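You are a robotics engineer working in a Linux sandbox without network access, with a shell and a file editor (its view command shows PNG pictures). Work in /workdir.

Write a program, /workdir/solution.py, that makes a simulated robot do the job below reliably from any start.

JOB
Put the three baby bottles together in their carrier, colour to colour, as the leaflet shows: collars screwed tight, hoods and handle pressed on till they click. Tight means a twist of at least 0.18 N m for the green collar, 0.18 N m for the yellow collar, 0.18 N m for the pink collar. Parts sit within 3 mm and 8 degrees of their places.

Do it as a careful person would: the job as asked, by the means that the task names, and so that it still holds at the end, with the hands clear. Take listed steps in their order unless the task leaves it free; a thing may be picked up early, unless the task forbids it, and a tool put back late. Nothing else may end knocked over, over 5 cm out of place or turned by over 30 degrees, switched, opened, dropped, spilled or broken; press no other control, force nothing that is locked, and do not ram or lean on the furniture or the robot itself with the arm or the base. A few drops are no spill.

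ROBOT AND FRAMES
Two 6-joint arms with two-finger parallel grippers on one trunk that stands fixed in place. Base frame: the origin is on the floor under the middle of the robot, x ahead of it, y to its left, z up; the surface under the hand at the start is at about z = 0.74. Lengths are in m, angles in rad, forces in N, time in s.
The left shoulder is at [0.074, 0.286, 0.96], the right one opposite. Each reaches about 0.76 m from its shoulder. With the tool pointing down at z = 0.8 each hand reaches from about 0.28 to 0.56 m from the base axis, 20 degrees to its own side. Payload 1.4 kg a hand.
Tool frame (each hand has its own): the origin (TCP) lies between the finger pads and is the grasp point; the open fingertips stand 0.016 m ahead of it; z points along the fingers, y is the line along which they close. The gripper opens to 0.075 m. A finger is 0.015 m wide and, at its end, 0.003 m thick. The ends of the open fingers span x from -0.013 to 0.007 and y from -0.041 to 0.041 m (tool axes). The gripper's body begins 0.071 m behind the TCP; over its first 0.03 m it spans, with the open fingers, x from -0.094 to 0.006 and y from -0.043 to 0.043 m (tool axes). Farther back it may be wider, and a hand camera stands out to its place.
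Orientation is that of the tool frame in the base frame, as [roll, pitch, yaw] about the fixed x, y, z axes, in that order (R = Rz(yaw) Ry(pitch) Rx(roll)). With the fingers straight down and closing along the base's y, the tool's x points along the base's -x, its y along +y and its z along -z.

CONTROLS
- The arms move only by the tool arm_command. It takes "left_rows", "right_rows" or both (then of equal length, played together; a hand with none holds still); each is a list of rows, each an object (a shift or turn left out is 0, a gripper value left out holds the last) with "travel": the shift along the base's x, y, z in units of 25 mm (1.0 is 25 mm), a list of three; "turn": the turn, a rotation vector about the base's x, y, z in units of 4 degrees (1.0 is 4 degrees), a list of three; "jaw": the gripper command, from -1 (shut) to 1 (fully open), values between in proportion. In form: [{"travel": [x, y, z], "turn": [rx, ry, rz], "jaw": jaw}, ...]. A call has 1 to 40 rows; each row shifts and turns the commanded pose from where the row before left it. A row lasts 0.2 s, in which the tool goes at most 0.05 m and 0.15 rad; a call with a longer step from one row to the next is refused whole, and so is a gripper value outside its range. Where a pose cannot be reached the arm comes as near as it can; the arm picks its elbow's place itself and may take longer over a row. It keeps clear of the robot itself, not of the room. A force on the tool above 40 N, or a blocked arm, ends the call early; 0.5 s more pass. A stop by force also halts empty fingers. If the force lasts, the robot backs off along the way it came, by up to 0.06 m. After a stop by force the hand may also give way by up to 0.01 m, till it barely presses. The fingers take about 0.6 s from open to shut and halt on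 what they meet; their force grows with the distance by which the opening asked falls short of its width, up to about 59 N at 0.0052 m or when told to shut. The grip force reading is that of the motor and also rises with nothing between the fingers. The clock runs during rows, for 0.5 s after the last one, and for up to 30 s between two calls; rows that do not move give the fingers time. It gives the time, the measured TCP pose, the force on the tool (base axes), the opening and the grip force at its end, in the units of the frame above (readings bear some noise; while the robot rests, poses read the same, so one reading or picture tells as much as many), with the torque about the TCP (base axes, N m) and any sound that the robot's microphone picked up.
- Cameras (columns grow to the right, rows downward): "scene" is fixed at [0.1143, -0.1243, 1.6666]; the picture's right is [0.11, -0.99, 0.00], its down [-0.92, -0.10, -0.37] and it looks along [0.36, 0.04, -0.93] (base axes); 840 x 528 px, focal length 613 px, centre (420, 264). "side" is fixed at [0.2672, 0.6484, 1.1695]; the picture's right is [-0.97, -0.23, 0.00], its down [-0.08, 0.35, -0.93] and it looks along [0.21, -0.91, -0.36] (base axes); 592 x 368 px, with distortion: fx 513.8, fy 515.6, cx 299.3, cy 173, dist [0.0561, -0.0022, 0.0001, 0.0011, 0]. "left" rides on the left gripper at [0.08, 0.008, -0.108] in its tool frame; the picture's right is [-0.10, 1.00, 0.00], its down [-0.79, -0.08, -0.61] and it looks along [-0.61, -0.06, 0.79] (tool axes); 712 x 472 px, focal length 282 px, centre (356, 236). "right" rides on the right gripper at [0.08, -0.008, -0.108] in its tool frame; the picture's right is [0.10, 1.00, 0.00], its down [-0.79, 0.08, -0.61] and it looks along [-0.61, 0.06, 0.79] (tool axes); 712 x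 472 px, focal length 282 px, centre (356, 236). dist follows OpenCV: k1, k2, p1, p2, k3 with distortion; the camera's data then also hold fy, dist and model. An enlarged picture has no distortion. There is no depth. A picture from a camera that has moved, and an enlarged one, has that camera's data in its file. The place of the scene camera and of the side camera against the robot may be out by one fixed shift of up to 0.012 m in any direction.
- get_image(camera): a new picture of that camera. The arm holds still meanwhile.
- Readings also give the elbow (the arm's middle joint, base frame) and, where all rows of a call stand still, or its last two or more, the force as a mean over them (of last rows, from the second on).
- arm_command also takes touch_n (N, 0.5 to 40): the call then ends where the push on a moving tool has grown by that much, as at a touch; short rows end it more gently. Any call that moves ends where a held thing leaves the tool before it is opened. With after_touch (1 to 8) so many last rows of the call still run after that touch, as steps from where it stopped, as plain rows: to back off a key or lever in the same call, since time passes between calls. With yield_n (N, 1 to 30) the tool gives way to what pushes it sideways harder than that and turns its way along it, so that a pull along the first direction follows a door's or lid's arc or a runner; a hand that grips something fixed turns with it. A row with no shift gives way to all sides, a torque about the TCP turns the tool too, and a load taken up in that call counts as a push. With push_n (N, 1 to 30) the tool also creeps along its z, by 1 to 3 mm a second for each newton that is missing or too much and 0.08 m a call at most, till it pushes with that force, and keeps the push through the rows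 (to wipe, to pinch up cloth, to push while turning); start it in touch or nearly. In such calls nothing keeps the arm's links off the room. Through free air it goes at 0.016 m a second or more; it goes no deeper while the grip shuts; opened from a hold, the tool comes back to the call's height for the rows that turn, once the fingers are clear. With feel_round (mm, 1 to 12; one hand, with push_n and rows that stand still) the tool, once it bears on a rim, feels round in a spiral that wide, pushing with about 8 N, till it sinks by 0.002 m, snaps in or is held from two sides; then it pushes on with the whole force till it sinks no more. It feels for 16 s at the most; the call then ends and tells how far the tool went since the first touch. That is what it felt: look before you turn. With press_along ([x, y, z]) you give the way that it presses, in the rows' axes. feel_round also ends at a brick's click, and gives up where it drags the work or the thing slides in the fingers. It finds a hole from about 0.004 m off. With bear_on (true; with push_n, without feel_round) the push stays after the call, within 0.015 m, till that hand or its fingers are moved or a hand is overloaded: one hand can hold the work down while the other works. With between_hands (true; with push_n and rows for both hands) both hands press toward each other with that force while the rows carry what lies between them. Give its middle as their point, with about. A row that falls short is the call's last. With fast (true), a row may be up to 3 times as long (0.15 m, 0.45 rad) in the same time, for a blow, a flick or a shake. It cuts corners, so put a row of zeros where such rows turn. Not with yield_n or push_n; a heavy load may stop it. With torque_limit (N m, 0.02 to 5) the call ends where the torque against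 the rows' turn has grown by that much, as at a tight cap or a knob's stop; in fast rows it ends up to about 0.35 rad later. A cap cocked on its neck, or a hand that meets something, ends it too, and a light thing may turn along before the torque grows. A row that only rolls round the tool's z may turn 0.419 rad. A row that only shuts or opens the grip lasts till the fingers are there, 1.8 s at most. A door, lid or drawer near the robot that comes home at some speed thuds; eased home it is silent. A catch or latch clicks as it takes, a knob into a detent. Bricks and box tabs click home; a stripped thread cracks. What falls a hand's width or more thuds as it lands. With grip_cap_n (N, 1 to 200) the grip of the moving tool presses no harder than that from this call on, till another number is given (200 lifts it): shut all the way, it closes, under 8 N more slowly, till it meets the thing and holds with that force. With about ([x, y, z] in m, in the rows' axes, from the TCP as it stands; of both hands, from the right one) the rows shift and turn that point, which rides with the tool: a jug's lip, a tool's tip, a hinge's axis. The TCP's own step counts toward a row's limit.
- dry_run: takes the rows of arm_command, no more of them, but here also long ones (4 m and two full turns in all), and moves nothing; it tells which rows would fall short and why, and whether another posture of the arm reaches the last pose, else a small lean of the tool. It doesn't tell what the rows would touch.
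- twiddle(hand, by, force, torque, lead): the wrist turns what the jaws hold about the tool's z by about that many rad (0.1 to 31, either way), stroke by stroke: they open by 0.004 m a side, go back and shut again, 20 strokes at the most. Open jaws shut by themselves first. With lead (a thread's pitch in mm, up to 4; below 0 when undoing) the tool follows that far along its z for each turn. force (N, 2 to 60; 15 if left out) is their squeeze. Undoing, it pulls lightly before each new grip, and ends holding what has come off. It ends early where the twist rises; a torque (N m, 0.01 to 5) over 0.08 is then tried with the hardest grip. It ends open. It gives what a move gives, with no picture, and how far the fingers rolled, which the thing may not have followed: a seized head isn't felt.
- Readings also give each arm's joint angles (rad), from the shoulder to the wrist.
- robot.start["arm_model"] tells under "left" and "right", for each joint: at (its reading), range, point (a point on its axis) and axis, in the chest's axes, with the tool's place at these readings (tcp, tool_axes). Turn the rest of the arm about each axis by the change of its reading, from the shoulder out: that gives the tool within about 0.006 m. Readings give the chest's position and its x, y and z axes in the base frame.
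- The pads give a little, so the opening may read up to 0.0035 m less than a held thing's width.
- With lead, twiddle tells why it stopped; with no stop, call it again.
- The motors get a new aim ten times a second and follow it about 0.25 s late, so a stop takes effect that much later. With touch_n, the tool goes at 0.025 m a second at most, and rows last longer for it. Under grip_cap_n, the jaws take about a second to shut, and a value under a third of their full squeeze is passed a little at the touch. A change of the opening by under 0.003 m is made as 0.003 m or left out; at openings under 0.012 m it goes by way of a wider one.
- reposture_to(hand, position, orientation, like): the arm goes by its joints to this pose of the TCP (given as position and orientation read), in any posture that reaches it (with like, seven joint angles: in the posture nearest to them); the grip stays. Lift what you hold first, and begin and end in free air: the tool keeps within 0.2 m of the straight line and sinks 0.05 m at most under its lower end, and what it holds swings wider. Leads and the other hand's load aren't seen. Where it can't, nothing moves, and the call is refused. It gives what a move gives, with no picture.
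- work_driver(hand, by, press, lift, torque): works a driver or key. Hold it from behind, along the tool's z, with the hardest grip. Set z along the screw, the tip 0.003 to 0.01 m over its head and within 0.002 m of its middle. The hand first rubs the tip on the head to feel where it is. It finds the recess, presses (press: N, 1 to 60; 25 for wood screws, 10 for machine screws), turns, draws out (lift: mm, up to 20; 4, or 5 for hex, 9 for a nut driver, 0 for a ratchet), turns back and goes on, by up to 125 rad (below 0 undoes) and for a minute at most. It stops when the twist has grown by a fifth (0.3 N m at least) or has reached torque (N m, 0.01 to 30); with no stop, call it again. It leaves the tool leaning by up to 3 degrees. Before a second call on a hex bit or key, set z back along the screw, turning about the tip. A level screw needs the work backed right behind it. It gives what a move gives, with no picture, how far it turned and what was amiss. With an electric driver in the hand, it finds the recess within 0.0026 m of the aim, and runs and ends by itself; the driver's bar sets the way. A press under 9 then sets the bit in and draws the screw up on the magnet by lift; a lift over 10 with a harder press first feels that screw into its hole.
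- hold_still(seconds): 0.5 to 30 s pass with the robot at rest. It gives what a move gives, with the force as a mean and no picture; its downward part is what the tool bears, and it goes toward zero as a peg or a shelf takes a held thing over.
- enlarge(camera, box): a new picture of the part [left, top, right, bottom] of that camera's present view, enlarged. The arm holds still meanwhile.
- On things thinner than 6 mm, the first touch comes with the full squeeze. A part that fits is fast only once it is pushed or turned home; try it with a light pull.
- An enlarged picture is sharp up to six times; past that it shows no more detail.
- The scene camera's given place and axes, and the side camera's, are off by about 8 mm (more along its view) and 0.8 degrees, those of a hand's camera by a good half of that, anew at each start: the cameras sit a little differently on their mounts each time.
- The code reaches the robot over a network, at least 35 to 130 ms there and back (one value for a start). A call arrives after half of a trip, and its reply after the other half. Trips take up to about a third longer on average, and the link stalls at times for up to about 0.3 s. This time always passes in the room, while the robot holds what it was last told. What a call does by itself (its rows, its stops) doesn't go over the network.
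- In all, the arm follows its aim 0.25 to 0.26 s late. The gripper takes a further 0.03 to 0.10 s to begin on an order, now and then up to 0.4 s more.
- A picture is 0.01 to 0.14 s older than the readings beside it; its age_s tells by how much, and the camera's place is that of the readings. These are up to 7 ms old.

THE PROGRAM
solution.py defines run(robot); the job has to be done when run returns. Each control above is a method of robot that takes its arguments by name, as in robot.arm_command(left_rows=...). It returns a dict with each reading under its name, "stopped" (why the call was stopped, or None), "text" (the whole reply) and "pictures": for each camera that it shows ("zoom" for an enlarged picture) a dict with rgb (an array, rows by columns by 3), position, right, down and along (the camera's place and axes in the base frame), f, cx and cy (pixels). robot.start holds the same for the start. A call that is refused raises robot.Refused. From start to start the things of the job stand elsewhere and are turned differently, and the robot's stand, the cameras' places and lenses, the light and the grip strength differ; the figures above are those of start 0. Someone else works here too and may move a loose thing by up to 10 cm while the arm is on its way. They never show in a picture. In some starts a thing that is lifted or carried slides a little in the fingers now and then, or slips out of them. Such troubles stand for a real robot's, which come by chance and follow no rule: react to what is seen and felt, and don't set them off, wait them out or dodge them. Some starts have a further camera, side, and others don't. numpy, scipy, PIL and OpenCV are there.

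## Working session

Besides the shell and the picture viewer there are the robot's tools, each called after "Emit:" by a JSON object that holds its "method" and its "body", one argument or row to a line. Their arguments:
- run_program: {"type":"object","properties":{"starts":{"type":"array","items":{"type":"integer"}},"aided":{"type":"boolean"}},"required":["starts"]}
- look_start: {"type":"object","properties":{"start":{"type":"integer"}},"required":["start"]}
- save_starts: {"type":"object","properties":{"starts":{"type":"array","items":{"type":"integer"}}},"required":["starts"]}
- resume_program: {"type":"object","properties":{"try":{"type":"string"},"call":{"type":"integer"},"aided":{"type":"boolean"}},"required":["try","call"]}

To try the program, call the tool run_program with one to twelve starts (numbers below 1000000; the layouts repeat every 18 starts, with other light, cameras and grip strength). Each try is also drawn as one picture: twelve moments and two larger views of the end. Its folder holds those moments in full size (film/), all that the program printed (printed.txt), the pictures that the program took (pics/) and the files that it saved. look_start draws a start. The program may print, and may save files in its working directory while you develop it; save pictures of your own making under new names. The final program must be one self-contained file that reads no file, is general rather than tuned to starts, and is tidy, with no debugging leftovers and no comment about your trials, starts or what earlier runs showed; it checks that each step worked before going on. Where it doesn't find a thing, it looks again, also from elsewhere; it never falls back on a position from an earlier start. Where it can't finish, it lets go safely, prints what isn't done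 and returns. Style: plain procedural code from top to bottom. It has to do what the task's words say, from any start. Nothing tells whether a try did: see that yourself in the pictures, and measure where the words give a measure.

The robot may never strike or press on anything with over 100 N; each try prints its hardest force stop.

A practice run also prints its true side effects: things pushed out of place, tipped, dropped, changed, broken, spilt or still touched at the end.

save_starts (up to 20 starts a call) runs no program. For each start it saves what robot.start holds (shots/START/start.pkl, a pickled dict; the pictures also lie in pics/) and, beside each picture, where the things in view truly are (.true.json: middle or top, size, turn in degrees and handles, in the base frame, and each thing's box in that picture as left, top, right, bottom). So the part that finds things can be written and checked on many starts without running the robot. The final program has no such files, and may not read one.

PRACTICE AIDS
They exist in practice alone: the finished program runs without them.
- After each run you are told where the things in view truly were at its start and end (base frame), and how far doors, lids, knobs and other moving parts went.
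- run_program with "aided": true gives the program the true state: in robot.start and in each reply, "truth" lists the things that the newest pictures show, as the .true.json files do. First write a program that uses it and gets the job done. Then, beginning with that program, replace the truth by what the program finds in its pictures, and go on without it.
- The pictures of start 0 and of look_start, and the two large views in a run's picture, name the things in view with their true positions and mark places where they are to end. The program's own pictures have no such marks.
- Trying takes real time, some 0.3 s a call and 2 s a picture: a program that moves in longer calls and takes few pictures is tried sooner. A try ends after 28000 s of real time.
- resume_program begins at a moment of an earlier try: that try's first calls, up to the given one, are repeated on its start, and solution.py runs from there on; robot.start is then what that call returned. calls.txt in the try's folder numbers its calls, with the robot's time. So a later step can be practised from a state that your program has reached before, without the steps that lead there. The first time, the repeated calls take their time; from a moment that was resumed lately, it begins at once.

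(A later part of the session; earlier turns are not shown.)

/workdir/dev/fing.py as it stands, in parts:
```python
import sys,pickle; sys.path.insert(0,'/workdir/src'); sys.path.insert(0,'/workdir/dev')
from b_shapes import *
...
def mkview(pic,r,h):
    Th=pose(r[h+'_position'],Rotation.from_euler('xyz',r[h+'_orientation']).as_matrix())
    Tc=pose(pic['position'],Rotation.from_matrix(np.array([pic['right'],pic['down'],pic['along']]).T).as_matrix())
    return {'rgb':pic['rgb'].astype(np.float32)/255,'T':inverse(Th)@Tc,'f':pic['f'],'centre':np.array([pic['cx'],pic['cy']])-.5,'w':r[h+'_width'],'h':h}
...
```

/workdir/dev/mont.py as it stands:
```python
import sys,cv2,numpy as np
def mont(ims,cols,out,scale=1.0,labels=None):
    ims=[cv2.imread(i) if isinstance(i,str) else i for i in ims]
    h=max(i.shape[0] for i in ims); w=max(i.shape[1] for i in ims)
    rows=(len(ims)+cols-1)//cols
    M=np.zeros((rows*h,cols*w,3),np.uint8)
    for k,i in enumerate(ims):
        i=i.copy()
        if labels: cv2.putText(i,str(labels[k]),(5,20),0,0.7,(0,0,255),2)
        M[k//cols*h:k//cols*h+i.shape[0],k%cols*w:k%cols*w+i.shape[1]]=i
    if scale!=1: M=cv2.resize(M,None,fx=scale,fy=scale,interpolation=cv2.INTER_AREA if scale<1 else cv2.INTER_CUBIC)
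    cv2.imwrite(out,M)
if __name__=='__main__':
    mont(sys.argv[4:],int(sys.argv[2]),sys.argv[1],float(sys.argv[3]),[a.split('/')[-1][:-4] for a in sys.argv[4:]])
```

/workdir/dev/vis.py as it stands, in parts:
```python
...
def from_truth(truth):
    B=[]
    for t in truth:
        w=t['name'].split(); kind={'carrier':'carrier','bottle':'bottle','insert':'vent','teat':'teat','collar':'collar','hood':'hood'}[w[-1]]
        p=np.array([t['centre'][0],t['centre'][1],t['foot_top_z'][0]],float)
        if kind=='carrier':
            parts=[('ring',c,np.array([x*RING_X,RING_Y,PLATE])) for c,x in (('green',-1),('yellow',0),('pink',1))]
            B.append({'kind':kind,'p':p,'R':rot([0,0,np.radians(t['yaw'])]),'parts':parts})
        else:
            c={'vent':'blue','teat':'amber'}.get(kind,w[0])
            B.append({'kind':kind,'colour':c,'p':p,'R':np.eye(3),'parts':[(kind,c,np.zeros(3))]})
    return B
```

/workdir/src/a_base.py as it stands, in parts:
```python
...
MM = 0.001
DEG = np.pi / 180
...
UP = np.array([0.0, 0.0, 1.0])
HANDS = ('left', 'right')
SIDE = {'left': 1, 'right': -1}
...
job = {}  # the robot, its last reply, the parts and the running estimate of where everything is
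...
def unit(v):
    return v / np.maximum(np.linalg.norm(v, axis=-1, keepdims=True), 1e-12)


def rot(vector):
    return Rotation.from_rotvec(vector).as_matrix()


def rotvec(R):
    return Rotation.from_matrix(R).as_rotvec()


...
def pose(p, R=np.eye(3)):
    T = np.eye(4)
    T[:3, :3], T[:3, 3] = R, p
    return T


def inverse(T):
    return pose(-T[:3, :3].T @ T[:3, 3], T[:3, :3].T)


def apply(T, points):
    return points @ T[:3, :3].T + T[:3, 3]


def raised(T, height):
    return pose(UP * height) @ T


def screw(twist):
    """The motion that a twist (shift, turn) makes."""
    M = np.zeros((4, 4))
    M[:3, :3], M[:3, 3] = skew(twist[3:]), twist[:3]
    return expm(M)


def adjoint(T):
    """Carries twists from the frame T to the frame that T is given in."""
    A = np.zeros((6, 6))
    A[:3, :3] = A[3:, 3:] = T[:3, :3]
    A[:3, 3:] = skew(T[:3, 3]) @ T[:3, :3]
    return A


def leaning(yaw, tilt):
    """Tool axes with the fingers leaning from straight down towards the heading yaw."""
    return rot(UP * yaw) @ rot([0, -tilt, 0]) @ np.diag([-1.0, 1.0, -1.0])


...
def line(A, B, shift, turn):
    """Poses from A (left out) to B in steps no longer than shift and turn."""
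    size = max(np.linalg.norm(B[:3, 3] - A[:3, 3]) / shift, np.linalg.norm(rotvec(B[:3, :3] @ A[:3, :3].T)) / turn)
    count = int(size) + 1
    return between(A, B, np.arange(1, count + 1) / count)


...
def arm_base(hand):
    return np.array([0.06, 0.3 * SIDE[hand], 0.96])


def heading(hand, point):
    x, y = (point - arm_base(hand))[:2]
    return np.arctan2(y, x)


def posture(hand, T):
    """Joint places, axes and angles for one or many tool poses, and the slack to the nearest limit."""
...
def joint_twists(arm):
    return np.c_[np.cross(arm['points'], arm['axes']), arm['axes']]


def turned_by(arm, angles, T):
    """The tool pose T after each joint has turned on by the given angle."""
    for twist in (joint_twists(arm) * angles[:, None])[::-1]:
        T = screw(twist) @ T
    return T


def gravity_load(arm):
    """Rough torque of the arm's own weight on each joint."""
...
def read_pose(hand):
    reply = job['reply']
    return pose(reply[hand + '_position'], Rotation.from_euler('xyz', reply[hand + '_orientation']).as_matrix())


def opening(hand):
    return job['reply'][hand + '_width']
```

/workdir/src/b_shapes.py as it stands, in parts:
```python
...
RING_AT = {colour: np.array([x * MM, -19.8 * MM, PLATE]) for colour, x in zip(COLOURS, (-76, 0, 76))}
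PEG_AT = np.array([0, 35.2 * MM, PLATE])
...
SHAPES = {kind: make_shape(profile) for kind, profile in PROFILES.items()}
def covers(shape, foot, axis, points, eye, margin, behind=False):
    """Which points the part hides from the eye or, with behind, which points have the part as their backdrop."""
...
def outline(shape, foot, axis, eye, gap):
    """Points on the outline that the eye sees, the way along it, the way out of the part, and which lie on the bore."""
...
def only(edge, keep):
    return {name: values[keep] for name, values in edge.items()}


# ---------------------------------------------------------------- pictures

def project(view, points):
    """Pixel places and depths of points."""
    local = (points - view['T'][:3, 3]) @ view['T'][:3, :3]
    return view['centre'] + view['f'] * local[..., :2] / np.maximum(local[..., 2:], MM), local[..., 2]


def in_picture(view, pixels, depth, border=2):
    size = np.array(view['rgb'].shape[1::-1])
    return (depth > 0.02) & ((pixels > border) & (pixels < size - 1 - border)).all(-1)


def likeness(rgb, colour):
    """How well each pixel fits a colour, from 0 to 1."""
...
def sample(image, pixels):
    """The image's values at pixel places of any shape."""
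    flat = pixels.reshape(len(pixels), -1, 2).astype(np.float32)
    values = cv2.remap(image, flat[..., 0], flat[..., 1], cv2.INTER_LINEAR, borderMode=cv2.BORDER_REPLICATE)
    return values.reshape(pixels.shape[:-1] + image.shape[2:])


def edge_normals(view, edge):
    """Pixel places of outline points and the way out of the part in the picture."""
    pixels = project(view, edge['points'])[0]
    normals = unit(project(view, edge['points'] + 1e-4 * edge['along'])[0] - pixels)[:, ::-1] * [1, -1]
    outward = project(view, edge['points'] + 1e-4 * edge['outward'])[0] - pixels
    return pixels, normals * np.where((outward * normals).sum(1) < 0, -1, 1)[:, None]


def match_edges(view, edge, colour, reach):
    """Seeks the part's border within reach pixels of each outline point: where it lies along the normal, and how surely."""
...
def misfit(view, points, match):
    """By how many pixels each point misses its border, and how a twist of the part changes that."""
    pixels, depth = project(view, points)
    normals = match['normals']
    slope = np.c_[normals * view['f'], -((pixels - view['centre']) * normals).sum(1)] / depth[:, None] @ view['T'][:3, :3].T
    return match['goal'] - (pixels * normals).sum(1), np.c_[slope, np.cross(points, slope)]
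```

View /workdir/view/a.png

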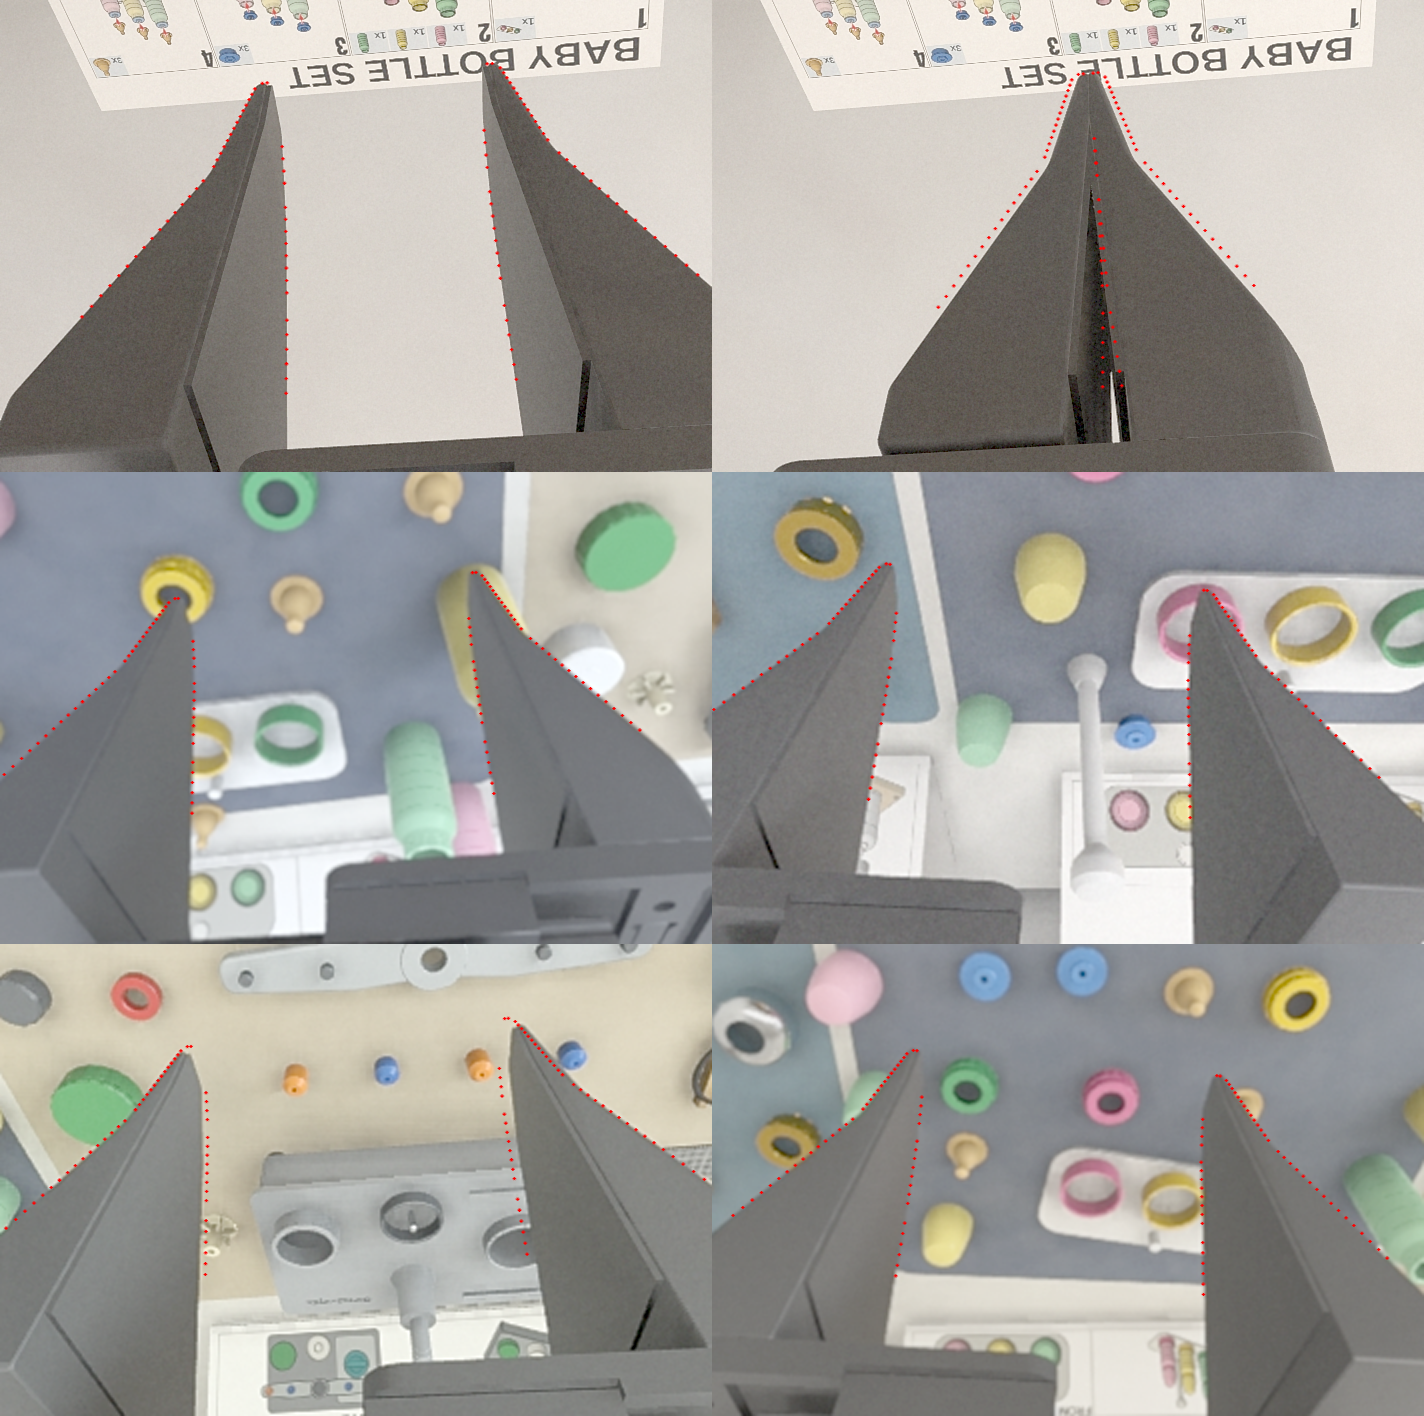

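```bash
cd /workdir; cat > src/c_estimate.py <<'E'
from b_shapes import *
# ---------------------------------------------------------------- the running estimate
# One Kalman filter holds the errors of both arms, of the cameras' mounts and of every part's pose.

JITTER = np.array([4, 3, 3, 4, 4, 4]) * 1e-3
ARM_ERRORS = np.r_[0.015, 0.03, 0.03, 0.05, 0.03, 0.03,      # joint offsets
                   0, 0.002, 0.004, 0.015, 0.015, 0,         # sag for each N m of load
                   JITTER,                                   # play, which changes as a joint moves
                   0.012, 0.012, 0.012, 0.015, 0.015, 0]     # place and lean of the arm's base
MOUNT_ERRORS = {'scene': [0.008, 0.008, 0.014, 0.012, 0.012, 0.012], 'left': [0.004, 0.004, 0.006, 0.005, 0.005, 0.005]}
MOUNT_ERRORS['right'] = MOUNT_ERRORS['left']

# a finger in mm: tool x, distance from its inner face, tool z
FINGER_OUTSIDE = np.array([(6.5, 0, 16.5), (6.5, 2.7, 16.5), (6.5, 7.5, -10.4), (6.5, 20.8, -42)]) * MM
FINGER_INSIDE = np.array([(-4.6, 0, 16), (-13, 0, 8), (-26, 0.5, -8), (-40, 1.9, -20)]) * MM
# its cross-sections: tool z, x of the back edge, thickness
FINGER_SLICES = np.array([(16.5, -5, 2.7), (8, -13, 4.3), (-10.4, -29, 7.5), (-48, -80, 23.5), (-62, -94, 23.5)]) * MM


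def new_slot(sigmas):
    """Adds unknowns to the estimate and gives their place in it."""
    size, count = len(job['x']), len(sigmas)
    job['x'], job['P'] = np.pad(job['x'], (0, count)), np.pad(job['P'], (0, count))
    job['P'][size:, size:] = np.diag(np.square(sigmas))
    return slice(size, size + count)


def camera_pose(picture):
    axes = np.array([picture['right'], picture['down'], picture['along']]).T
    return pose(picture['position'], Rotation.from_matrix(axes).as_matrix())


def start_estimate():
    job.update(x=np.zeros(0), P=np.zeros((0, 0)), parts=[], mount={})
    job['arm slot'] = {hand: new_slot(ARM_ERRORS) for hand in HANDS}
    job['mount slot'] = {camera: new_slot(sigmas) for camera, sigmas in MOUNT_ERRORS.items()}
    for camera in MOUNT_ERRORS:
        picture = job['robot'].get_image(camera=camera)['pictures'][camera]
        carrier = read_pose(camera) if camera in HANDS else np.eye(4)
        job['mount'][camera] = {'T': inverse(carrier) @ camera_pose(picture), 'f': picture['f'],
                                'centre': np.array([picture['cx'], picture['cy']]), 'size': np.array(picture['rgb'].shape[1::-1])}


def hand_frame(hand, reading=None):
    """The true tool pose for a reading, and how it depends on the unknowns. With no hand, the base frame."""
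    J = np.zeros((6, len(job['x'])))
    if hand not in HANDS:
        return np.eye(4), J
    reading = read_pose(hand) if reading is None else reading
    arm, slot = posture(hand, reading), job['arm slot'][hand]
    joints = np.c_[np.eye(6), np.diag(gravity_load(arm)), np.eye(6)]
    base = adjoint(pose(arm_base(hand)))
    errors = job['x'][slot]
    J[:, slot] = np.c_[joint_twists(arm).T @ joints, base]
    return screw(base @ errors[18:]) @ turned_by(arm, joints @ errors[:18], reading), J


def tool_pose(hand):
    return hand_frame(hand)[0]


def reading_for(hand, T):
    """What the arm reads when its tool truly is at T."""
    reading = T
    for _ in range(3):
        reading = reading @ inverse(hand_frame(hand, reading)[0]) @ T
    return reading


def all_frames():
    return {holder: hand_frame(holder) for holder in HANDS + (None,)}


def riding(frame, local, slot):
    """Pose and dependence on the unknowns of something that rides on a frame."""
    T, J = frame[0] @ local @ screw(job['x'][slot]), frame[1].copy()
    J[:, slot] += adjoint(T)
    return T, J


def part_frame(part, frames=None):
    return riding(frames[part['holder']] if frames else hand_frame(part['holder']), part['local'], part['slot'])


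def part_pose(part):
    return part_frame(part)[0]


def camera_frame(camera, frames=None):
    frame = frames[camera if camera in HANDS else None] if frames else hand_frame(camera)
    return riding(frame, job['mount'][camera]['T'], job['mount slot'][camera])


def add_part(kind, colour, T, sigmas, holder=None):
    """A new part; its pieces are (shape, colour, foot in the part's frame)."""
    if kind == 'carrier':
        pieces = [('ring', tint, foot) for tint, foot in RING_AT.items()] + [('peg', 'white', PEG_AT)]
    else:
        pieces = [(kind, colour, np.zeros(3))] if kind in SHAPES else []
    return {'kind': kind, 'colour': colour, 'name': f'{colour} {kind}', 'pieces': pieces, 'holder': holder,
            'local': T, 'slot': new_slot(sigmas), 'seen': 0, 'fit': 0.0}


def loosen(part, sigmas):
    """Allows for the part having shifted and turned along its own axes."""
    job['P'][part['slot'], part['slot']] += np.diag(np.square(sigmas))


def put_at(part, T, sigmas):
    """Forgets what was known of a part's pose and takes it to be at T."""
    slot = part['slot']
    job['x'][slot] = job['P'][slot] = job['P'][:, slot] = 0
    part.update(holder=None, local=T)
    loosen(part, sigmas)


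def pass_to(part, holder):
    """From now on the part rides on this hand or, with None, stays where it is."""
    T, J = part_frame(part)
    carrier, carrier_J = hand_frame(holder)
    change = np.eye(len(job['x']))
    change[part['slot']] = adjoint(inverse(T)) @ (J - carrier_J)
    job['P'] = change @ job['P'] @ change.T
    job['x'][part['slot']] = 0
    part.update(holder=holder, local=inverse(carrier) @ T)


def measure(J, miss, sigmas):
    """Takes in that J times the unknowns' errors equals miss."""
    gain = np.linalg.solve(J @ job['P'] @ J.T + np.diag(np.square(sigmas)), J @ job['P']).T
    job['x'] = job['x'] + gain @ miss
    job['P'] = job['P'] - gain @ J @ job['P']
    job['P'] = (job['P'] + job['P'].T) / 2


def joints_moved(hand, angles):
    """Forgets the play of each joint as far as it has turned."""
    kept = np.exp(-np.sqrt(abs(angles) / 0.3))
    index = job['arm slot'][hand].start + 12 + np.arange(6)
    job['x'][index] *= kept
    job['P'][index] *= kept[:, None]
    job['P'][:, index] *= kept
    job['P'][index, index] += JITTER ** 2 * (1 - kept ** 2)


# ---------------------------------------------------------------- fitting the estimate to a picture

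def slab(upper, lower):
    return ConvexHull([(x, y, z) for z, back, thick in (upper, lower) for x in (back, 6.5 * MM) for y in (0, thick)]).equations


FINGER_HULLS = [slab(FINGER_SLICES[i], FINGER_SLICES[i + 1]) for i in range(len(FINGER_SLICES) - 1)]
PALM_HULL = ConvexHull([(x, y, z) for x in (-0.094, 0.012) for y in (-0.048, 0.048) for z in (-0.052, -0.1)]).equations


def hull_covers(hull, points, eye):
    at_eye, at_point = hull[:, :3] @ eye + hull[:, 3] - 0.6 * MM, points @ hull[:, :3].T + hull[:, 3] - 0.6 * MM
    crossing = at_eye / np.where(abs(at_eye - at_point) < 1e-9, 1e-9, at_eye - at_point)
    enter = np.where(at_eye > 0, np.where(at_point > 0, 2, crossing), 0).max(1)
    return enter < np.where((at_eye <= 0) & (at_point > 0), crossing, 1).min(1)


def hands_cover(frames, points, eye):
    """Which points the grippers hide from the eye."""
    hidden = np.zeros(len(points), bool)
    for hand in HANDS:
        local = apply(inverse(frames[hand][0]), np.r_[[eye], points])
        hidden |= hull_covers(PALM_HULL, local[1:], local[0])
        for sign in (-1, 1):
            finger = local * [1, sign, 1] - [0, opening(hand) / 2, 0]
            for hull in FINGER_HULLS:
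                hidden |= hull_covers(hull, finger[1:], finger[0])
    return hidden


def finger_outline(hand):
    rows = []
    for sign in (-1, 1):
        for corners, outward, counts in ((FINGER_OUTSIDE, [0, sign, 1], (3, 14, 16)), (FINGER_INSIDE, [-0.3, -sign, 0], (4, 8, 6))):
            corners = (corners + [0, opening(hand) / 2, 0]) * [1, sign, 1]
            for start, end, count in zip(corners, corners[1:], counts):
                points = np.linspace(start, end, count + 2)[1:-1]
                rows.append(np.c_[points, np.tile(np.r_[unit(end - start), outward], (count, 1))])
    rows = np.concatenate(rows)
    return {'points': rows[:, :3], 'along': rows[:, 3:6], 'outward': rows[:, 6:], 'bore': np.zeros(len(rows), bool)}


def moved(edge, T):
    return dict(edge, points=apply(T, edge['points']), along=edge['along'] @ T[:3, :3].T, outward=edge['outward'] @ T[:3, :3].T)


def solids(frames):
    """Every piece of every part as (part, shape, colour, foot, axis)."""
    found = []
    for part in job['parts']:
        T = part_frame(part, frames)[0]
        found += [(part, SHAPES[shape], colour, apply(T, foot), T[:3, 2]) for shape, colour, foot in part['pieces']]
    return found


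def visible_edges(view, part, frames, pieces, border=2):
    """The outlines of a part's pieces that the camera should see, as (colour, outline in the part's frame)."""
    if part['kind'] == 'fingers':
        return [('black', finger_outline(part['holder']))]
    T, eye = part_frame(part, frames)[0], view['T'][:3, 3]
    edges = []
    for name, colour, foot in part['pieces']:
        shape, foot, axis = SHAPES[name], apply(T, foot), T[:3, 2]
        middle = foot + axis * shape['height'] / 2
        pixel, depth = project(view, middle)
        size = np.hypot(shape['radius'], shape['height'] / 2)
        if not in_picture(view, pixel, depth, border - 1.5 * view['f'] * size / max(depth, 0.02)):
            continue
        edge = outline(shape, foot, axis, eye, max(0.8 * MM, 3 * depth / view['f']))
        edge = only(edge, in_picture(view, *project(view, edge['points']), border))
        for _, other, _, other_foot, other_axis in pieces:
            off = other_foot + other_axis * other['height'] / 2 - middle
            close = np.linalg.norm(np.cross(off, unit(eye - middle))) < size + np.hypot(other['radius'], other['height'] / 2)
            if close and len(edge['points']) and not (other is shape and np.allclose(other_foot, foot)):
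                edge = only(edge, ~covers(other, other_foot, other_axis, edge['points'], eye, 0.2 * MM))
        edge = only(edge, ~hands_cover(frames, edge['points'], eye))
        if len(edge['points']) >= 4:
            edges.append((colour, moved(edge, inverse(T))))
    return edges


def colour_map(view, colour):
    if colour not in view:
        view[colour] = likeness(view['rgb'], colour)
    return view[colour]


def rough_fit(view, parts):
    """Shifts the parts' outlines over the picture, as far as their places are in doubt, till they cover their colours."""
    frames = all_frames()
    view['T'], camera_J = camera_frame(view['camera'], frames)
    pieces = solids(frames)
    edges = [visible_edges(view, part, frames, pieces, -20) for part in parts]
    shown = [(part, edge) for part, edge in zip(parts, edges) if edge]
    for group in [[pair for pair in shown if pair[0]['holder'] is None]] + [[pair] for pair in shown]:
        outlines, slopes = [], []
        for part, edge in group:
            T, J = part_frame(part, frames)
            outlines += [(colour, moved(each, T)) for colour, each in edge]
            middle = outlines[-1][1]['points'].mean(0)
            slopes.append(misfit(view, np.array([middle, middle]), {'normals': np.eye(2), 'goal': 0})[1] @ (J - camera_J))
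        if not group:
            continue
        slope = np.mean(slopes, axis=0)
        doubt = slope @ job['P'] @ slope.T
        radius = min(3.5 * np.sqrt(np.linalg.eigvalsh(doubt)[1]), 150)
        if radius < 10:
            continue
        grid = np.linspace(-radius, radius, 31)
        shifts, depth = np.stack(np.meshgrid(grid, grid), -1).reshape(-1, 2), max(2, radius / 15)
        score, count = np.zeros(len(shifts)), 0
        for colour, edge in outlines:
            pixels, normals = (values[::2, None] for values in edge_normals(view, edge))
            inside, outside = (sample(colour_map(view, colour), pixels + sign * depth * normals + shifts) for sign in (-1, 1))
            score, count = score + (inside * (1 - outside)).sum(0), count + len(pixels)
        score = score / count - 0.012 * (shifts @ np.linalg.inv(doubt + 4 * np.eye(2)) * shifts).sum(1)
        if score.max() > 0.25 and count >= 10:
            measure(slope, shifts[score.argmax()], [1 + depth] * 2)
            frames = all_frames()
            view['T'], camera_J = camera_frame(view['camera'], frames)


def model_error(view, T):
    """How far one picture can mislead about a part's pose, as a twist's covariance."""
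    ray = T[:3, 3] - view['T'][:3, 3]
    distance, ray = np.linalg.norm(ray), unit(ray)
    error = np.diag([(0.1 * MM + 0.15 * distance / view['f']) ** 2] * 3 + [0.004 ** 2] * 3)
    error[:3, :3] += np.outer(ray, ray) * (0.005 * distance) ** 2
    A = adjoint(pose(T[:3, 3]))
    return A @ error @ A.T


def fine_fit(view, parts, x0, reaches):
    """Draws the outlines onto the picture's edges. Gives the new covariance and notes how well each part fits."""
    P, count = job['P'], len(parts)
    blocks = [slice(6 * i, 6 * i + 6) for i in range(count)]
    slack, tolerance = np.zeros(6 * count), 1 + view['f'] / 2000
    frames = all_frames()
    view['T'], camera_J = camera_frame(view['camera'], frames)
    for number, reach in enumerate(reaches):
        if number % 2 == 0:
            pieces = solids(frames)
            edges = [visible_edges(view, part, frames, pieces) for part in parts]
        matches = []
        for part, block, edge in zip(parts, blocks, edges):
            T = screw(slack[block]) @ part_frame(part, frames)[0]
            matches.append([dict(match_edges(view, moved(each, T), colour, reach), points=each['points']) for colour, each in edge])
        for scale in np.maximum(0.6 * tolerance, reach * np.array([0.5, 0.3, 0.2])):
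            M, H, S = np.zeros((6 * count, len(x0))), np.zeros((6 * count, 6 * count)), np.zeros((6 * count, 6 * count))
            pull = np.zeros(6 * count)
            for part, block, found in zip(parts, blocks, matches):
                T, J = part_frame(part, frames)
                M[block], S[block, block] = J - camera_J, model_error(view, T)
                part['seen'] = good = 0
                for match in found:
                    miss, slope = misfit(view, apply(screw(slack[block]) @ T, match['points']), match)
                    weight = match['weight'] / (1 + (miss / scale) ** 2) ** 2 / (2 * scale) ** 2
                    H[block, block] += slope.T @ (slope * weight[:, None])
                    pull[block] += slope.T @ (weight * miss)
                    part['seen'] += len(miss)
                    good += ((abs(miss) < tolerance) & (match['weight'] > 0.3)).sum()
                part['fit'] = good / max(part['seen'], 1)
            system = np.eye(6 * count) + H @ (M @ P @ M.T + S)
            share = np.linalg.solve(system, pull + H @ (M @ (job['x'] - x0) + slack))
            job['x'], slack = x0 + P @ M.T @ share, S @ share
            frames = all_frames()
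            view['T'], camera_J = camera_frame(view['camera'], frames)
    P = P - P @ M.T @ np.linalg.solve(system, H @ M @ P)
    return (P + P.T) / 2


def observe(view, parts):
    """Updates the estimate from a picture; parts that don't fit it are left out."""
    x0, P0 = job['x'].copy(), job['P']
    for part in parts:
        part.update(seen=0, fit=0.0)
    rough_fit(view, parts)
    job['P'] = P0
    frames = all_frames()
    pieces = solids(frames)
    parts = [part for part in parts if visible_edges(view, part, frames, pieces)]
    reaches = (12, 8, 5, 3)
    while parts:
        P = fine_fit(view, parts, x0, reaches)
        fitting = [part for part in parts if part['fit'] > 0.5 and part['seen'] >= 12]
        if len(fitting) == len(parts):
            job['P'] = P
            return
        parts, reaches = fitting, (4,)
    job['x'] = x0


def take_picture(camera, middle=None, zoom=1):
    """A picture, enlarged about the given point if zoom is more than 1."""
    mount = job['mount'][camera]
    T = camera_frame(camera)[0]
    if zoom > 1:
        half = mount['size'] / zoom / 2
        centre = np.clip(project(dict(mount, T=T), middle)[0], half, mount['size'] - half)
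        picture = job['robot'].enlarge(camera=camera, box=np.r_[centre - half, centre + half].tolist())['pictures']['zoom']
    else:
        picture = job['robot'].get_image(camera=camera)['pictures'][camera]
    return {'camera': camera, 'T': T, 'rgb': picture['rgb'].astype(np.float32) / 255, 'f': picture['f'],
            'centre': np.array([picture['cx'], picture['cy']]) - 0.5}


def look(camera, middle=None, zoom=1):
    view = take_picture(camera, middle, zoom)
    observe(view, job['parts'])
    return view
E
cat > src/d_motion.py <<'E'
from c_estimate import *
# ---------------------------------------------------------------- moving a hand

STICTION = np.array([3.5, 16, 10, 10, 8, 7]) * 1e-3   # how far each joint trails its command


def command(hand, poses, **options):
    """Plays the steps between commanded poses, the first of which stands for the present one."""
    rows = [{'travel': ((B[:3, 3] - A[:3, 3]) / 0.025).tolist(), 'turn': (rotvec(B[:3, :3] @ A[:3, :3].T) / (4 * DEG)).tolist()}
            for A, B in zip(poses, poses[1:])]
    jaw = options.pop('jaw', None)
    if jaw is not None:
        rows[0]['jaw'] = jaw
    before = posture(hand, read_pose(hand))['angles']
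    for first in range(0, len(rows), 40):
        job['reply'] = job['robot'].arm_command(**{hand + '_rows': rows[first:first + 40]}, **options)
        if job['reply']['stopped']:
            break
    turned = posture(hand, read_pose(hand))['angles'] - before
    joints_moved(hand, turned)
    asked = posture(hand, poses[-1])['angles'] - posture(hand, poses[0])['angles']
    job['trail'][hand] = np.clip(job['trail'][hand] + asked - turned, -STICTION, STICTION)
    return job['reply']['stopped']


def move(hand, goals, step=0.03, **options):
    """Goes through true tool poses in straight lines, leading each joint by as much as it trails."""
    path = [read_pose(hand)]
    for goal in goals:
        path += list(line(path[-1], reading_for(hand, goal), step, min(0.11, 4 * step)))
    arms = [posture(hand, T) for T in path]
    leads = [job['trail'][hand]]
    for before, after in zip(arms, arms[1:]):
        leads.append(np.clip(leads[-1] + (after['angles'] - before['angles']) * STICTION / 0.003, -STICTION, STICTION))
    return command(hand, [turned_by(arm, lead, T) for arm, lead, T in zip(arms, leads, path)], **options)


def settle(hand, goal, tolerance, tries=6):
    """Corrects the tool's place in free air till it is within tolerance of the goal."""
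    for _ in range(tries):
        T = tool_pose(hand)
        miss = (goal[:3, 3] - T[:3, 3]) * [1, 1, 0.5]
        if np.linalg.norm(miss) < tolerance and np.linalg.norm(rotvec(goal[:3, :3] @ T[:3, :3].T)) < 0.02:
            return True
        move(hand, [goal], 0.01)
    return False


def jaw_for(width):
    return float(np.clip(width / 0.0375 - 1, -1, 1))


def set_jaws(hand, width, **options):
    return command(hand, [read_pose(hand)] * 2, jaw=jaw_for(width), **options)


def start_job(robot):
    job.update(robot=robot, reply=robot.start, trail={hand: np.zeros(6) for hand in HANDS})
    start_estimate()
E
cat > dev/tools.py <<'E'
import sys,pickle,time; sys.path.insert(0,'/workdir/src'); sys.path.insert(0,'/workdir/dev')
from d_motion import *
np.set_printoptions(precision=2,suppress=True,linewidth=200)
def truth_parts(truth):
    out=[]
    for t in truth:
        w=t['name'].split(); kind={'insert':'vent'}.get(w[-1],w[-1])
        if kind not in SHAPES and kind!='carrier': continue
        c={'vent':'blue','teat':'amber','carrier':'white'}.get(kind,w[0])
        out.append((kind,c,pose([t['centre'][0],t['centre'][1],t['foot_top_z'][0]],rot(UP*t['yaw']*DEG) if kind=='carrier' else np.eye(3)),t))
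    return out
def from_truth(truth,s=0.001):
    for kind,c,T,t in truth_parts(truth):
        job['parts'].append(add_part(kind,c,T,[s,s,.0002,.001,.001,.01 if kind=='carrier' else 0]))
def draw(view,name,parts=None,scale=1):
    im=np.ascontiguousarray((view['rgb'][:,:,::-1]*255).astype(np.uint8))
    if scale!=1: im=cv2.resize(im,None,fx=scale,fy=scale,interpolation=cv2.INTER_CUBIC)
    fr=all_frames(); view['T']=camera_frame(view['camera'],fr)[0]; pcs=solids(fr)
    for p in parts or job['parts']:
        T=part_frame(p,fr)[0]; u=None
        for c,e in visible_edges(view,p,fr,pcs):
            U=project(view,apply(T,e['points']))[0]
            for u in U: cv2.circle(im,tuple(int(t) for t in((u+.5)*scale-.5)*8),7,(0,0,255) if p['fit']>.5 else (255,255,0),-1,cv2.LINE_AA,3)
        if u is not None: cv2.putText(im,f"{p['fit']:.2f}",tuple(int(t) for t in U.mean(0)*scale),0,.45,(255,255,255),1,cv2.LINE_AA)
    job['n']=job.get('n',0)+1
    cv2.putText(im,f"{job['n']} {name}",(4,14),0,.5,(255,0,255),1,cv2.LINE_AA)
    cv2.imwrite(f"v{job['n']:03d}.jpg",im,[1,88])
def save(name):
    pickle.dump({k:v for k,v in job.items() if k not in('robot','reply')},open(name+'.pkl','wb'))
def load(robot,path):
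    job.update(pickle.load(open(path,'rb'))); job.update(robot=robot,reply=robot.start)
def find(kind,colour=None,near=None):
    c=[p for p in job['parts'] if p['kind']==kind and colour in(None,p['colour'])]
    if near is not None: c.sort(key=lambda p:np.linalg.norm(part_pose(p)[:2,3]-near[:2]))
    return c[0]
def truth_now(kind,near,cam='scene'):
    tr=[t for t in truth_parts(job['robot'].get_image(camera=cam)['truth']) if t[0]==kind]
    t=min(tr,key=lambda t:np.linalg.norm(t[2][:3,3]-near))[3]
    return {k:t[k] for k in('name','centre','yaw','tilt','foot_top_z')}
def status(h):
    r=job['reply']; return f"t{r['t']:.1f} F{np.round(r[h+'_ft_force'],1)} M{np.round(r[h+'_moment'],2)} w{r[h+'_width']} g{r[h+'_gripper_force']} {r['stopped'] or ''} {r.get('sound','')}"
def calibrate(hand):
    f=add_part('fingers','black',np.eye(4),np.zeros(6),hand)
    v=take_picture(hand,tool_pose(hand)[:3,3],2); observe(v,[f]); draw(v,'fingers',[f]); print(hand,'eye',job['x'][job['mount slot'][hand]]*1e3,f['fit'])
E
cat > solution.py <<'E'
import sys; sys.path.insert(0,'/workdir/dev')
from tools import *
def at(h,p,tilt,dyaw=0): p=np.array(p); return pose(p,leaning(heading(h,p)+dyaw*DEG,tilt*DEG))
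def run(robot):
    start_job(robot)
    for h in HANDS:
        move(h,[raised(tool_pose(h),.05),at(h,[.33,.42*SIDE[h],1.05],60)]); calibrate(h)
    from_truth(robot.get_image(camera='scene')['truth'])
    t=time.process_time(); v=look('scene'); print(time.process_time()-t); draw(v,'scene')
    for h in HANDS:
        s=SIDE[h]
        for p,tilt,dy in (([.33,.2*s,1.0],5,0),([.36,.05*s,.98],10,-15*s),([.45,.1*s,.98],25,0)):
            g=at(h,p,tilt,dy); move(h,[g]); print('miss',(g-tool_pose(h))[:3,3]*1e3)
            T0=tool_pose(h); t=time.process_time(); v=look(h); print(time.process_time()-t,'innov',(tool_pose(h)-T0)[:3,3]*1e3,rotvec(tool_pose(h)[:3,:3]@T0[:3,:3].T)*1e3); draw(v,h)
        rng=np.random.default_rng(0)
        for i in range(8):
            g=pose(rng.normal(size=3)*.004)@g; E=[]
            for k in range(4): move(h,[g],.01); E.append((g-tool_pose(h))[:3,3]*1e3)
            T0=tool_pose(h); v=look(h,np.array([.48,.045,.76]),2); print(np.round(E,1).tolist(),'innov',(tool_pose(h)-T0)[:3,3]*1e3)
        draw(v,h)
        move(h,[at(h,[.3,.42*s,1.05],20)])
    save('s1')
E
```

```text
(no output)
```

Emit:
{"method": "run_program", "body": {
  "starts": [14],
  "aided": true
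}}

```text
start 14: the program ran to its end; ended at 83 s after 103 calls; force stops 0; side effects: none; picture: runs/008_start14/film.png
truly, at the start (base frame, m): bottle carrier middle [0.482, 0.045, 0.753], turned -90.0 degrees; green baby bottle middle [0.507, 0.219, 0.796], turned -77.0 degrees; vent insert middle [0.314, 0.021, 0.749], turned 17.0 degrees; bottle teat middle [0.299, 0.11, 0.758], turned 38.0 degrees; yellow baby bottle middle [0.42, 0.273, 0.796], turned -113.0 degrees; vent insert middle [0.217, 0.057, 0.749], turned 160.0 degrees; bottle teat middle [0.285, 0.287, 0.758], turned 87.0 degrees; pink baby bottle middle [0.295, 0.196, 0.796], turned -144.0 degrees; vent insert middle [0.414, -0.161, 0.749], turned -56.0 degrees; bottle teat middle [0.38, 0.104, 0.758], turned 17.0 degrees; green collar middle [0.366, -0.057, 0.749], turned 76.0 degrees; green hood middle [0.51, -0.124, 0.763], turned 103.0 degrees; yellow collar middle [0.376, 0.173, 0.749], turned 90.0 degrees; yellow hood middle [0.306, -0.174, 0.763], turned 180.0 degrees; pink collar middle [0.584, 0.127, 0.749], turned 86.0 degrees; pink hood middle [0.279, -0.042, 0.763], turned -74.0 degrees
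truly, at the end (base frame, m): bottle carrier middle [0.482, 0.045, 0.753], turned -90.0 degrees; green baby bottle middle [0.507, 0.219, 0.796], turned -77.0 degrees; vent insert middle [0.314, 0.021, 0.749], turned 17.0 degrees; bottle teat middle [0.299, 0.11, 0.758], turned 38.0 degrees; yellow baby bottle middle [0.42, 0.273, 0.796], turned -113.0 degrees; vent insert middle [0.217, 0.057, 0.749], turned 160.0 degrees; bottle teat middle [0.285, 0.287, 0.758], turned 87.0 degrees; pink baby bottle middle [0.295, 0.196, 0.796], turned -144.0 degrees; vent insert middle [0.414, -0.161, 0.749], turned -56.0 degrees; bottle teat middle [0.38, 0.104, 0.758], turned 17.0 degrees; green collar middle [0.366, -0.057, 0.749], turned 76.0 degrees; green hood middle [0.51, -0.124, 0.763], turned 103.0 degrees; yellow collar middle [0.376, 0.173, 0.749], turned 90.0 degrees; yellow hood middle [0.306, -0.174, 0.763], turned 180.0 degrees; pink collar middle [0.584, 0.127, 0.749], turned 86.0 degrees; pink hood middle [0.279, -0.042, 0.763], turned -74.0 degrees
left eye [ 1.21 -1.68 -2.69  0.1  -1.59 -3.14] 1.0
right eye [-0.61 -1.26  9.65 -0.19 -0.66 -2.19] 0.9705882352941176
0.37655164500000016
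miss [2.7 1.9 3.7]
0.44320697099999995 innov [2.44 3.27 1.24] [49.37 -5.94 11.81]
miss [-0.71  1.2   2.31]
0.25586126200000003 innov [-1.29  0.92  1.13] [ 7.8  -1.51  0.56]
miss [-1.08  0.91 -0.52]
0.21205609099999978 innov [-2.07 -2.69 -0.94] [ 0.27  5.74 -8.1 ]
[[0.5, -0.3, 1.0], [-1.6, 0.8, -4.8], [-2.3, -0.9, -0.6], [-0.1, -0.6, 0.4]] innov [0.3  0.75 0.13]
[[-0.2, -1.7, 1.4], [-0.2, 1.2, 0.5], [-1.7, 0.9, -0.8], [-0.6, 0.6, -0.6]] innov [ 0.07 -0.04 -0.51]
[[2.0, 1.8, -1.0], [0.3, -2.2, 4.2], [-0.8, 0.6, -0.6], [-1.0, 0.4, -2.7]] innov [-0.61 -0.84 -0.31]
[[-0.5, -1.9, 1.0], [-0.2, -0.8, -0.3], [-0.3, -0.1, 0.1], [-0.3, -0.3, -0.1]] innov [0.61 1.28 0.  ]
[[-0.0, -0.2, 0.4], [0.8, 0.5, 0.6], [0.2, -0.2, 0.5], [0.7, -0.7, 0.1]] innov [-0.46 -1.05 -0.06]
[[-0.6, 0.1, -0.1], [0.8, 0.6, 0.8], [0.6, 0.2, 0.8], [-0.4, 0.7, -0.5]] innov [-0.07  0.26  0.19]
[[0.3, 2.1, -1.0], [0.2, -0.0, 1.2], [0.2, -0.5, 0.7], [1.1, -1.1, 0.1]] innov [-0.46 -1.19  0.1 ]
[[-0.5, -1.3, -1.5], [-0.3, -0.4, -1.8], [0.1, 0.0, 1.5], [-0.3, -0.6, 0.5]] innov [ 0.    0.38 -0.32]
miss [-0.9  0.8  0.3]
0.38227931700000006 innov [1.1  1.41 2.18] [-13.04 -46.7   50.19]
miss [-0.73 -0.16  3.16]
0.31172239200000007 innov [ 1.15  0.77 -1.35] [-5.31 -1.61  1.08]
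miss [ 2.34 -1.88  2.22]
0.2769083950000004 innov [-2.2   1.13 -0.76] [-2.15  6.24  6.74]
[[-2.1, 0.2, -2.0], [-1.2, -0.5, -2.4], [1.5, 1.6, 0.5], [-1.3, -0.4, -0.7]] innov [ 0.11 -0.37  0.11]
[[-2.2, 0.4, 0.3], [-0.9, 0.1, 0.5], [-0.1, -0.1, 0.4], [0.2, 0.0, 0.5]] innov [ 0.41 -0.75 -0.28]
[[2.4, 1.5, -2.1], [-0.2, -0.1, 3.4], [-0.9, -1.3, 3.6], [-0.4, -0.9, -0.0]] innov [-0.08 -0.01  0.06]
[[-2.4, -0.5, -2.4], [2.1, 0.3, 0.3], [1.5, 1.1, 0.4], [0.1, -0.3, 0.7]] innov [-0.37  0.08  0.11]
[[0.2, 0.5, 1.4], [0.5, -1.4, -2.3], [-0.6, -0.3, 0.3], [-0.4, 0.2, 0.5]] innov [-0.5   1.01  0.2 ]
[[-1.9, -2.0, -0.2], [-0.1, 0.3, -0.4], [1.0, 0.7, 0.0], [0.7, 0.2, -0.1]] innov [-0.16 -0.04 -0.07]
[[-1.0, 0.4, -1.7], [-0.8, -0.0, -2.0], [1.8, 0.9, 5.2], [2.3, 0.8, 3.5]] innov [ 0.54 -1.21  0.12]
[[-0.5, -1.4, -5.0], [-0.9, 0.6, -0.7], [-0.3, 0.7, 2.3], [-0.6, 0.0, -1.9]] innov [-0.25  0.8  -0.44]
```

```bash
cd /workdir; cat > m.sh <<'E'
#!/bin/bash
# m.sh run cols scale n1 n2 ... : montage of debug pictures
r=$1; c=$2; s=$3; shift 3; f=""
for n in "$@"; do f="$f $(ls runs/$r/v$(printf %03d $n).jpg)"; done
python3 -c "
import sys; sys.path.insert(0,'dev')
from mont import mont
mont(sys.argv[1:],$c,'view/a.png',$s)" $f
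E
chmod +x m.sh; ./m.sh 008_start14 2 1 2 3 4 7 10 11
```

```text
(no output)
```

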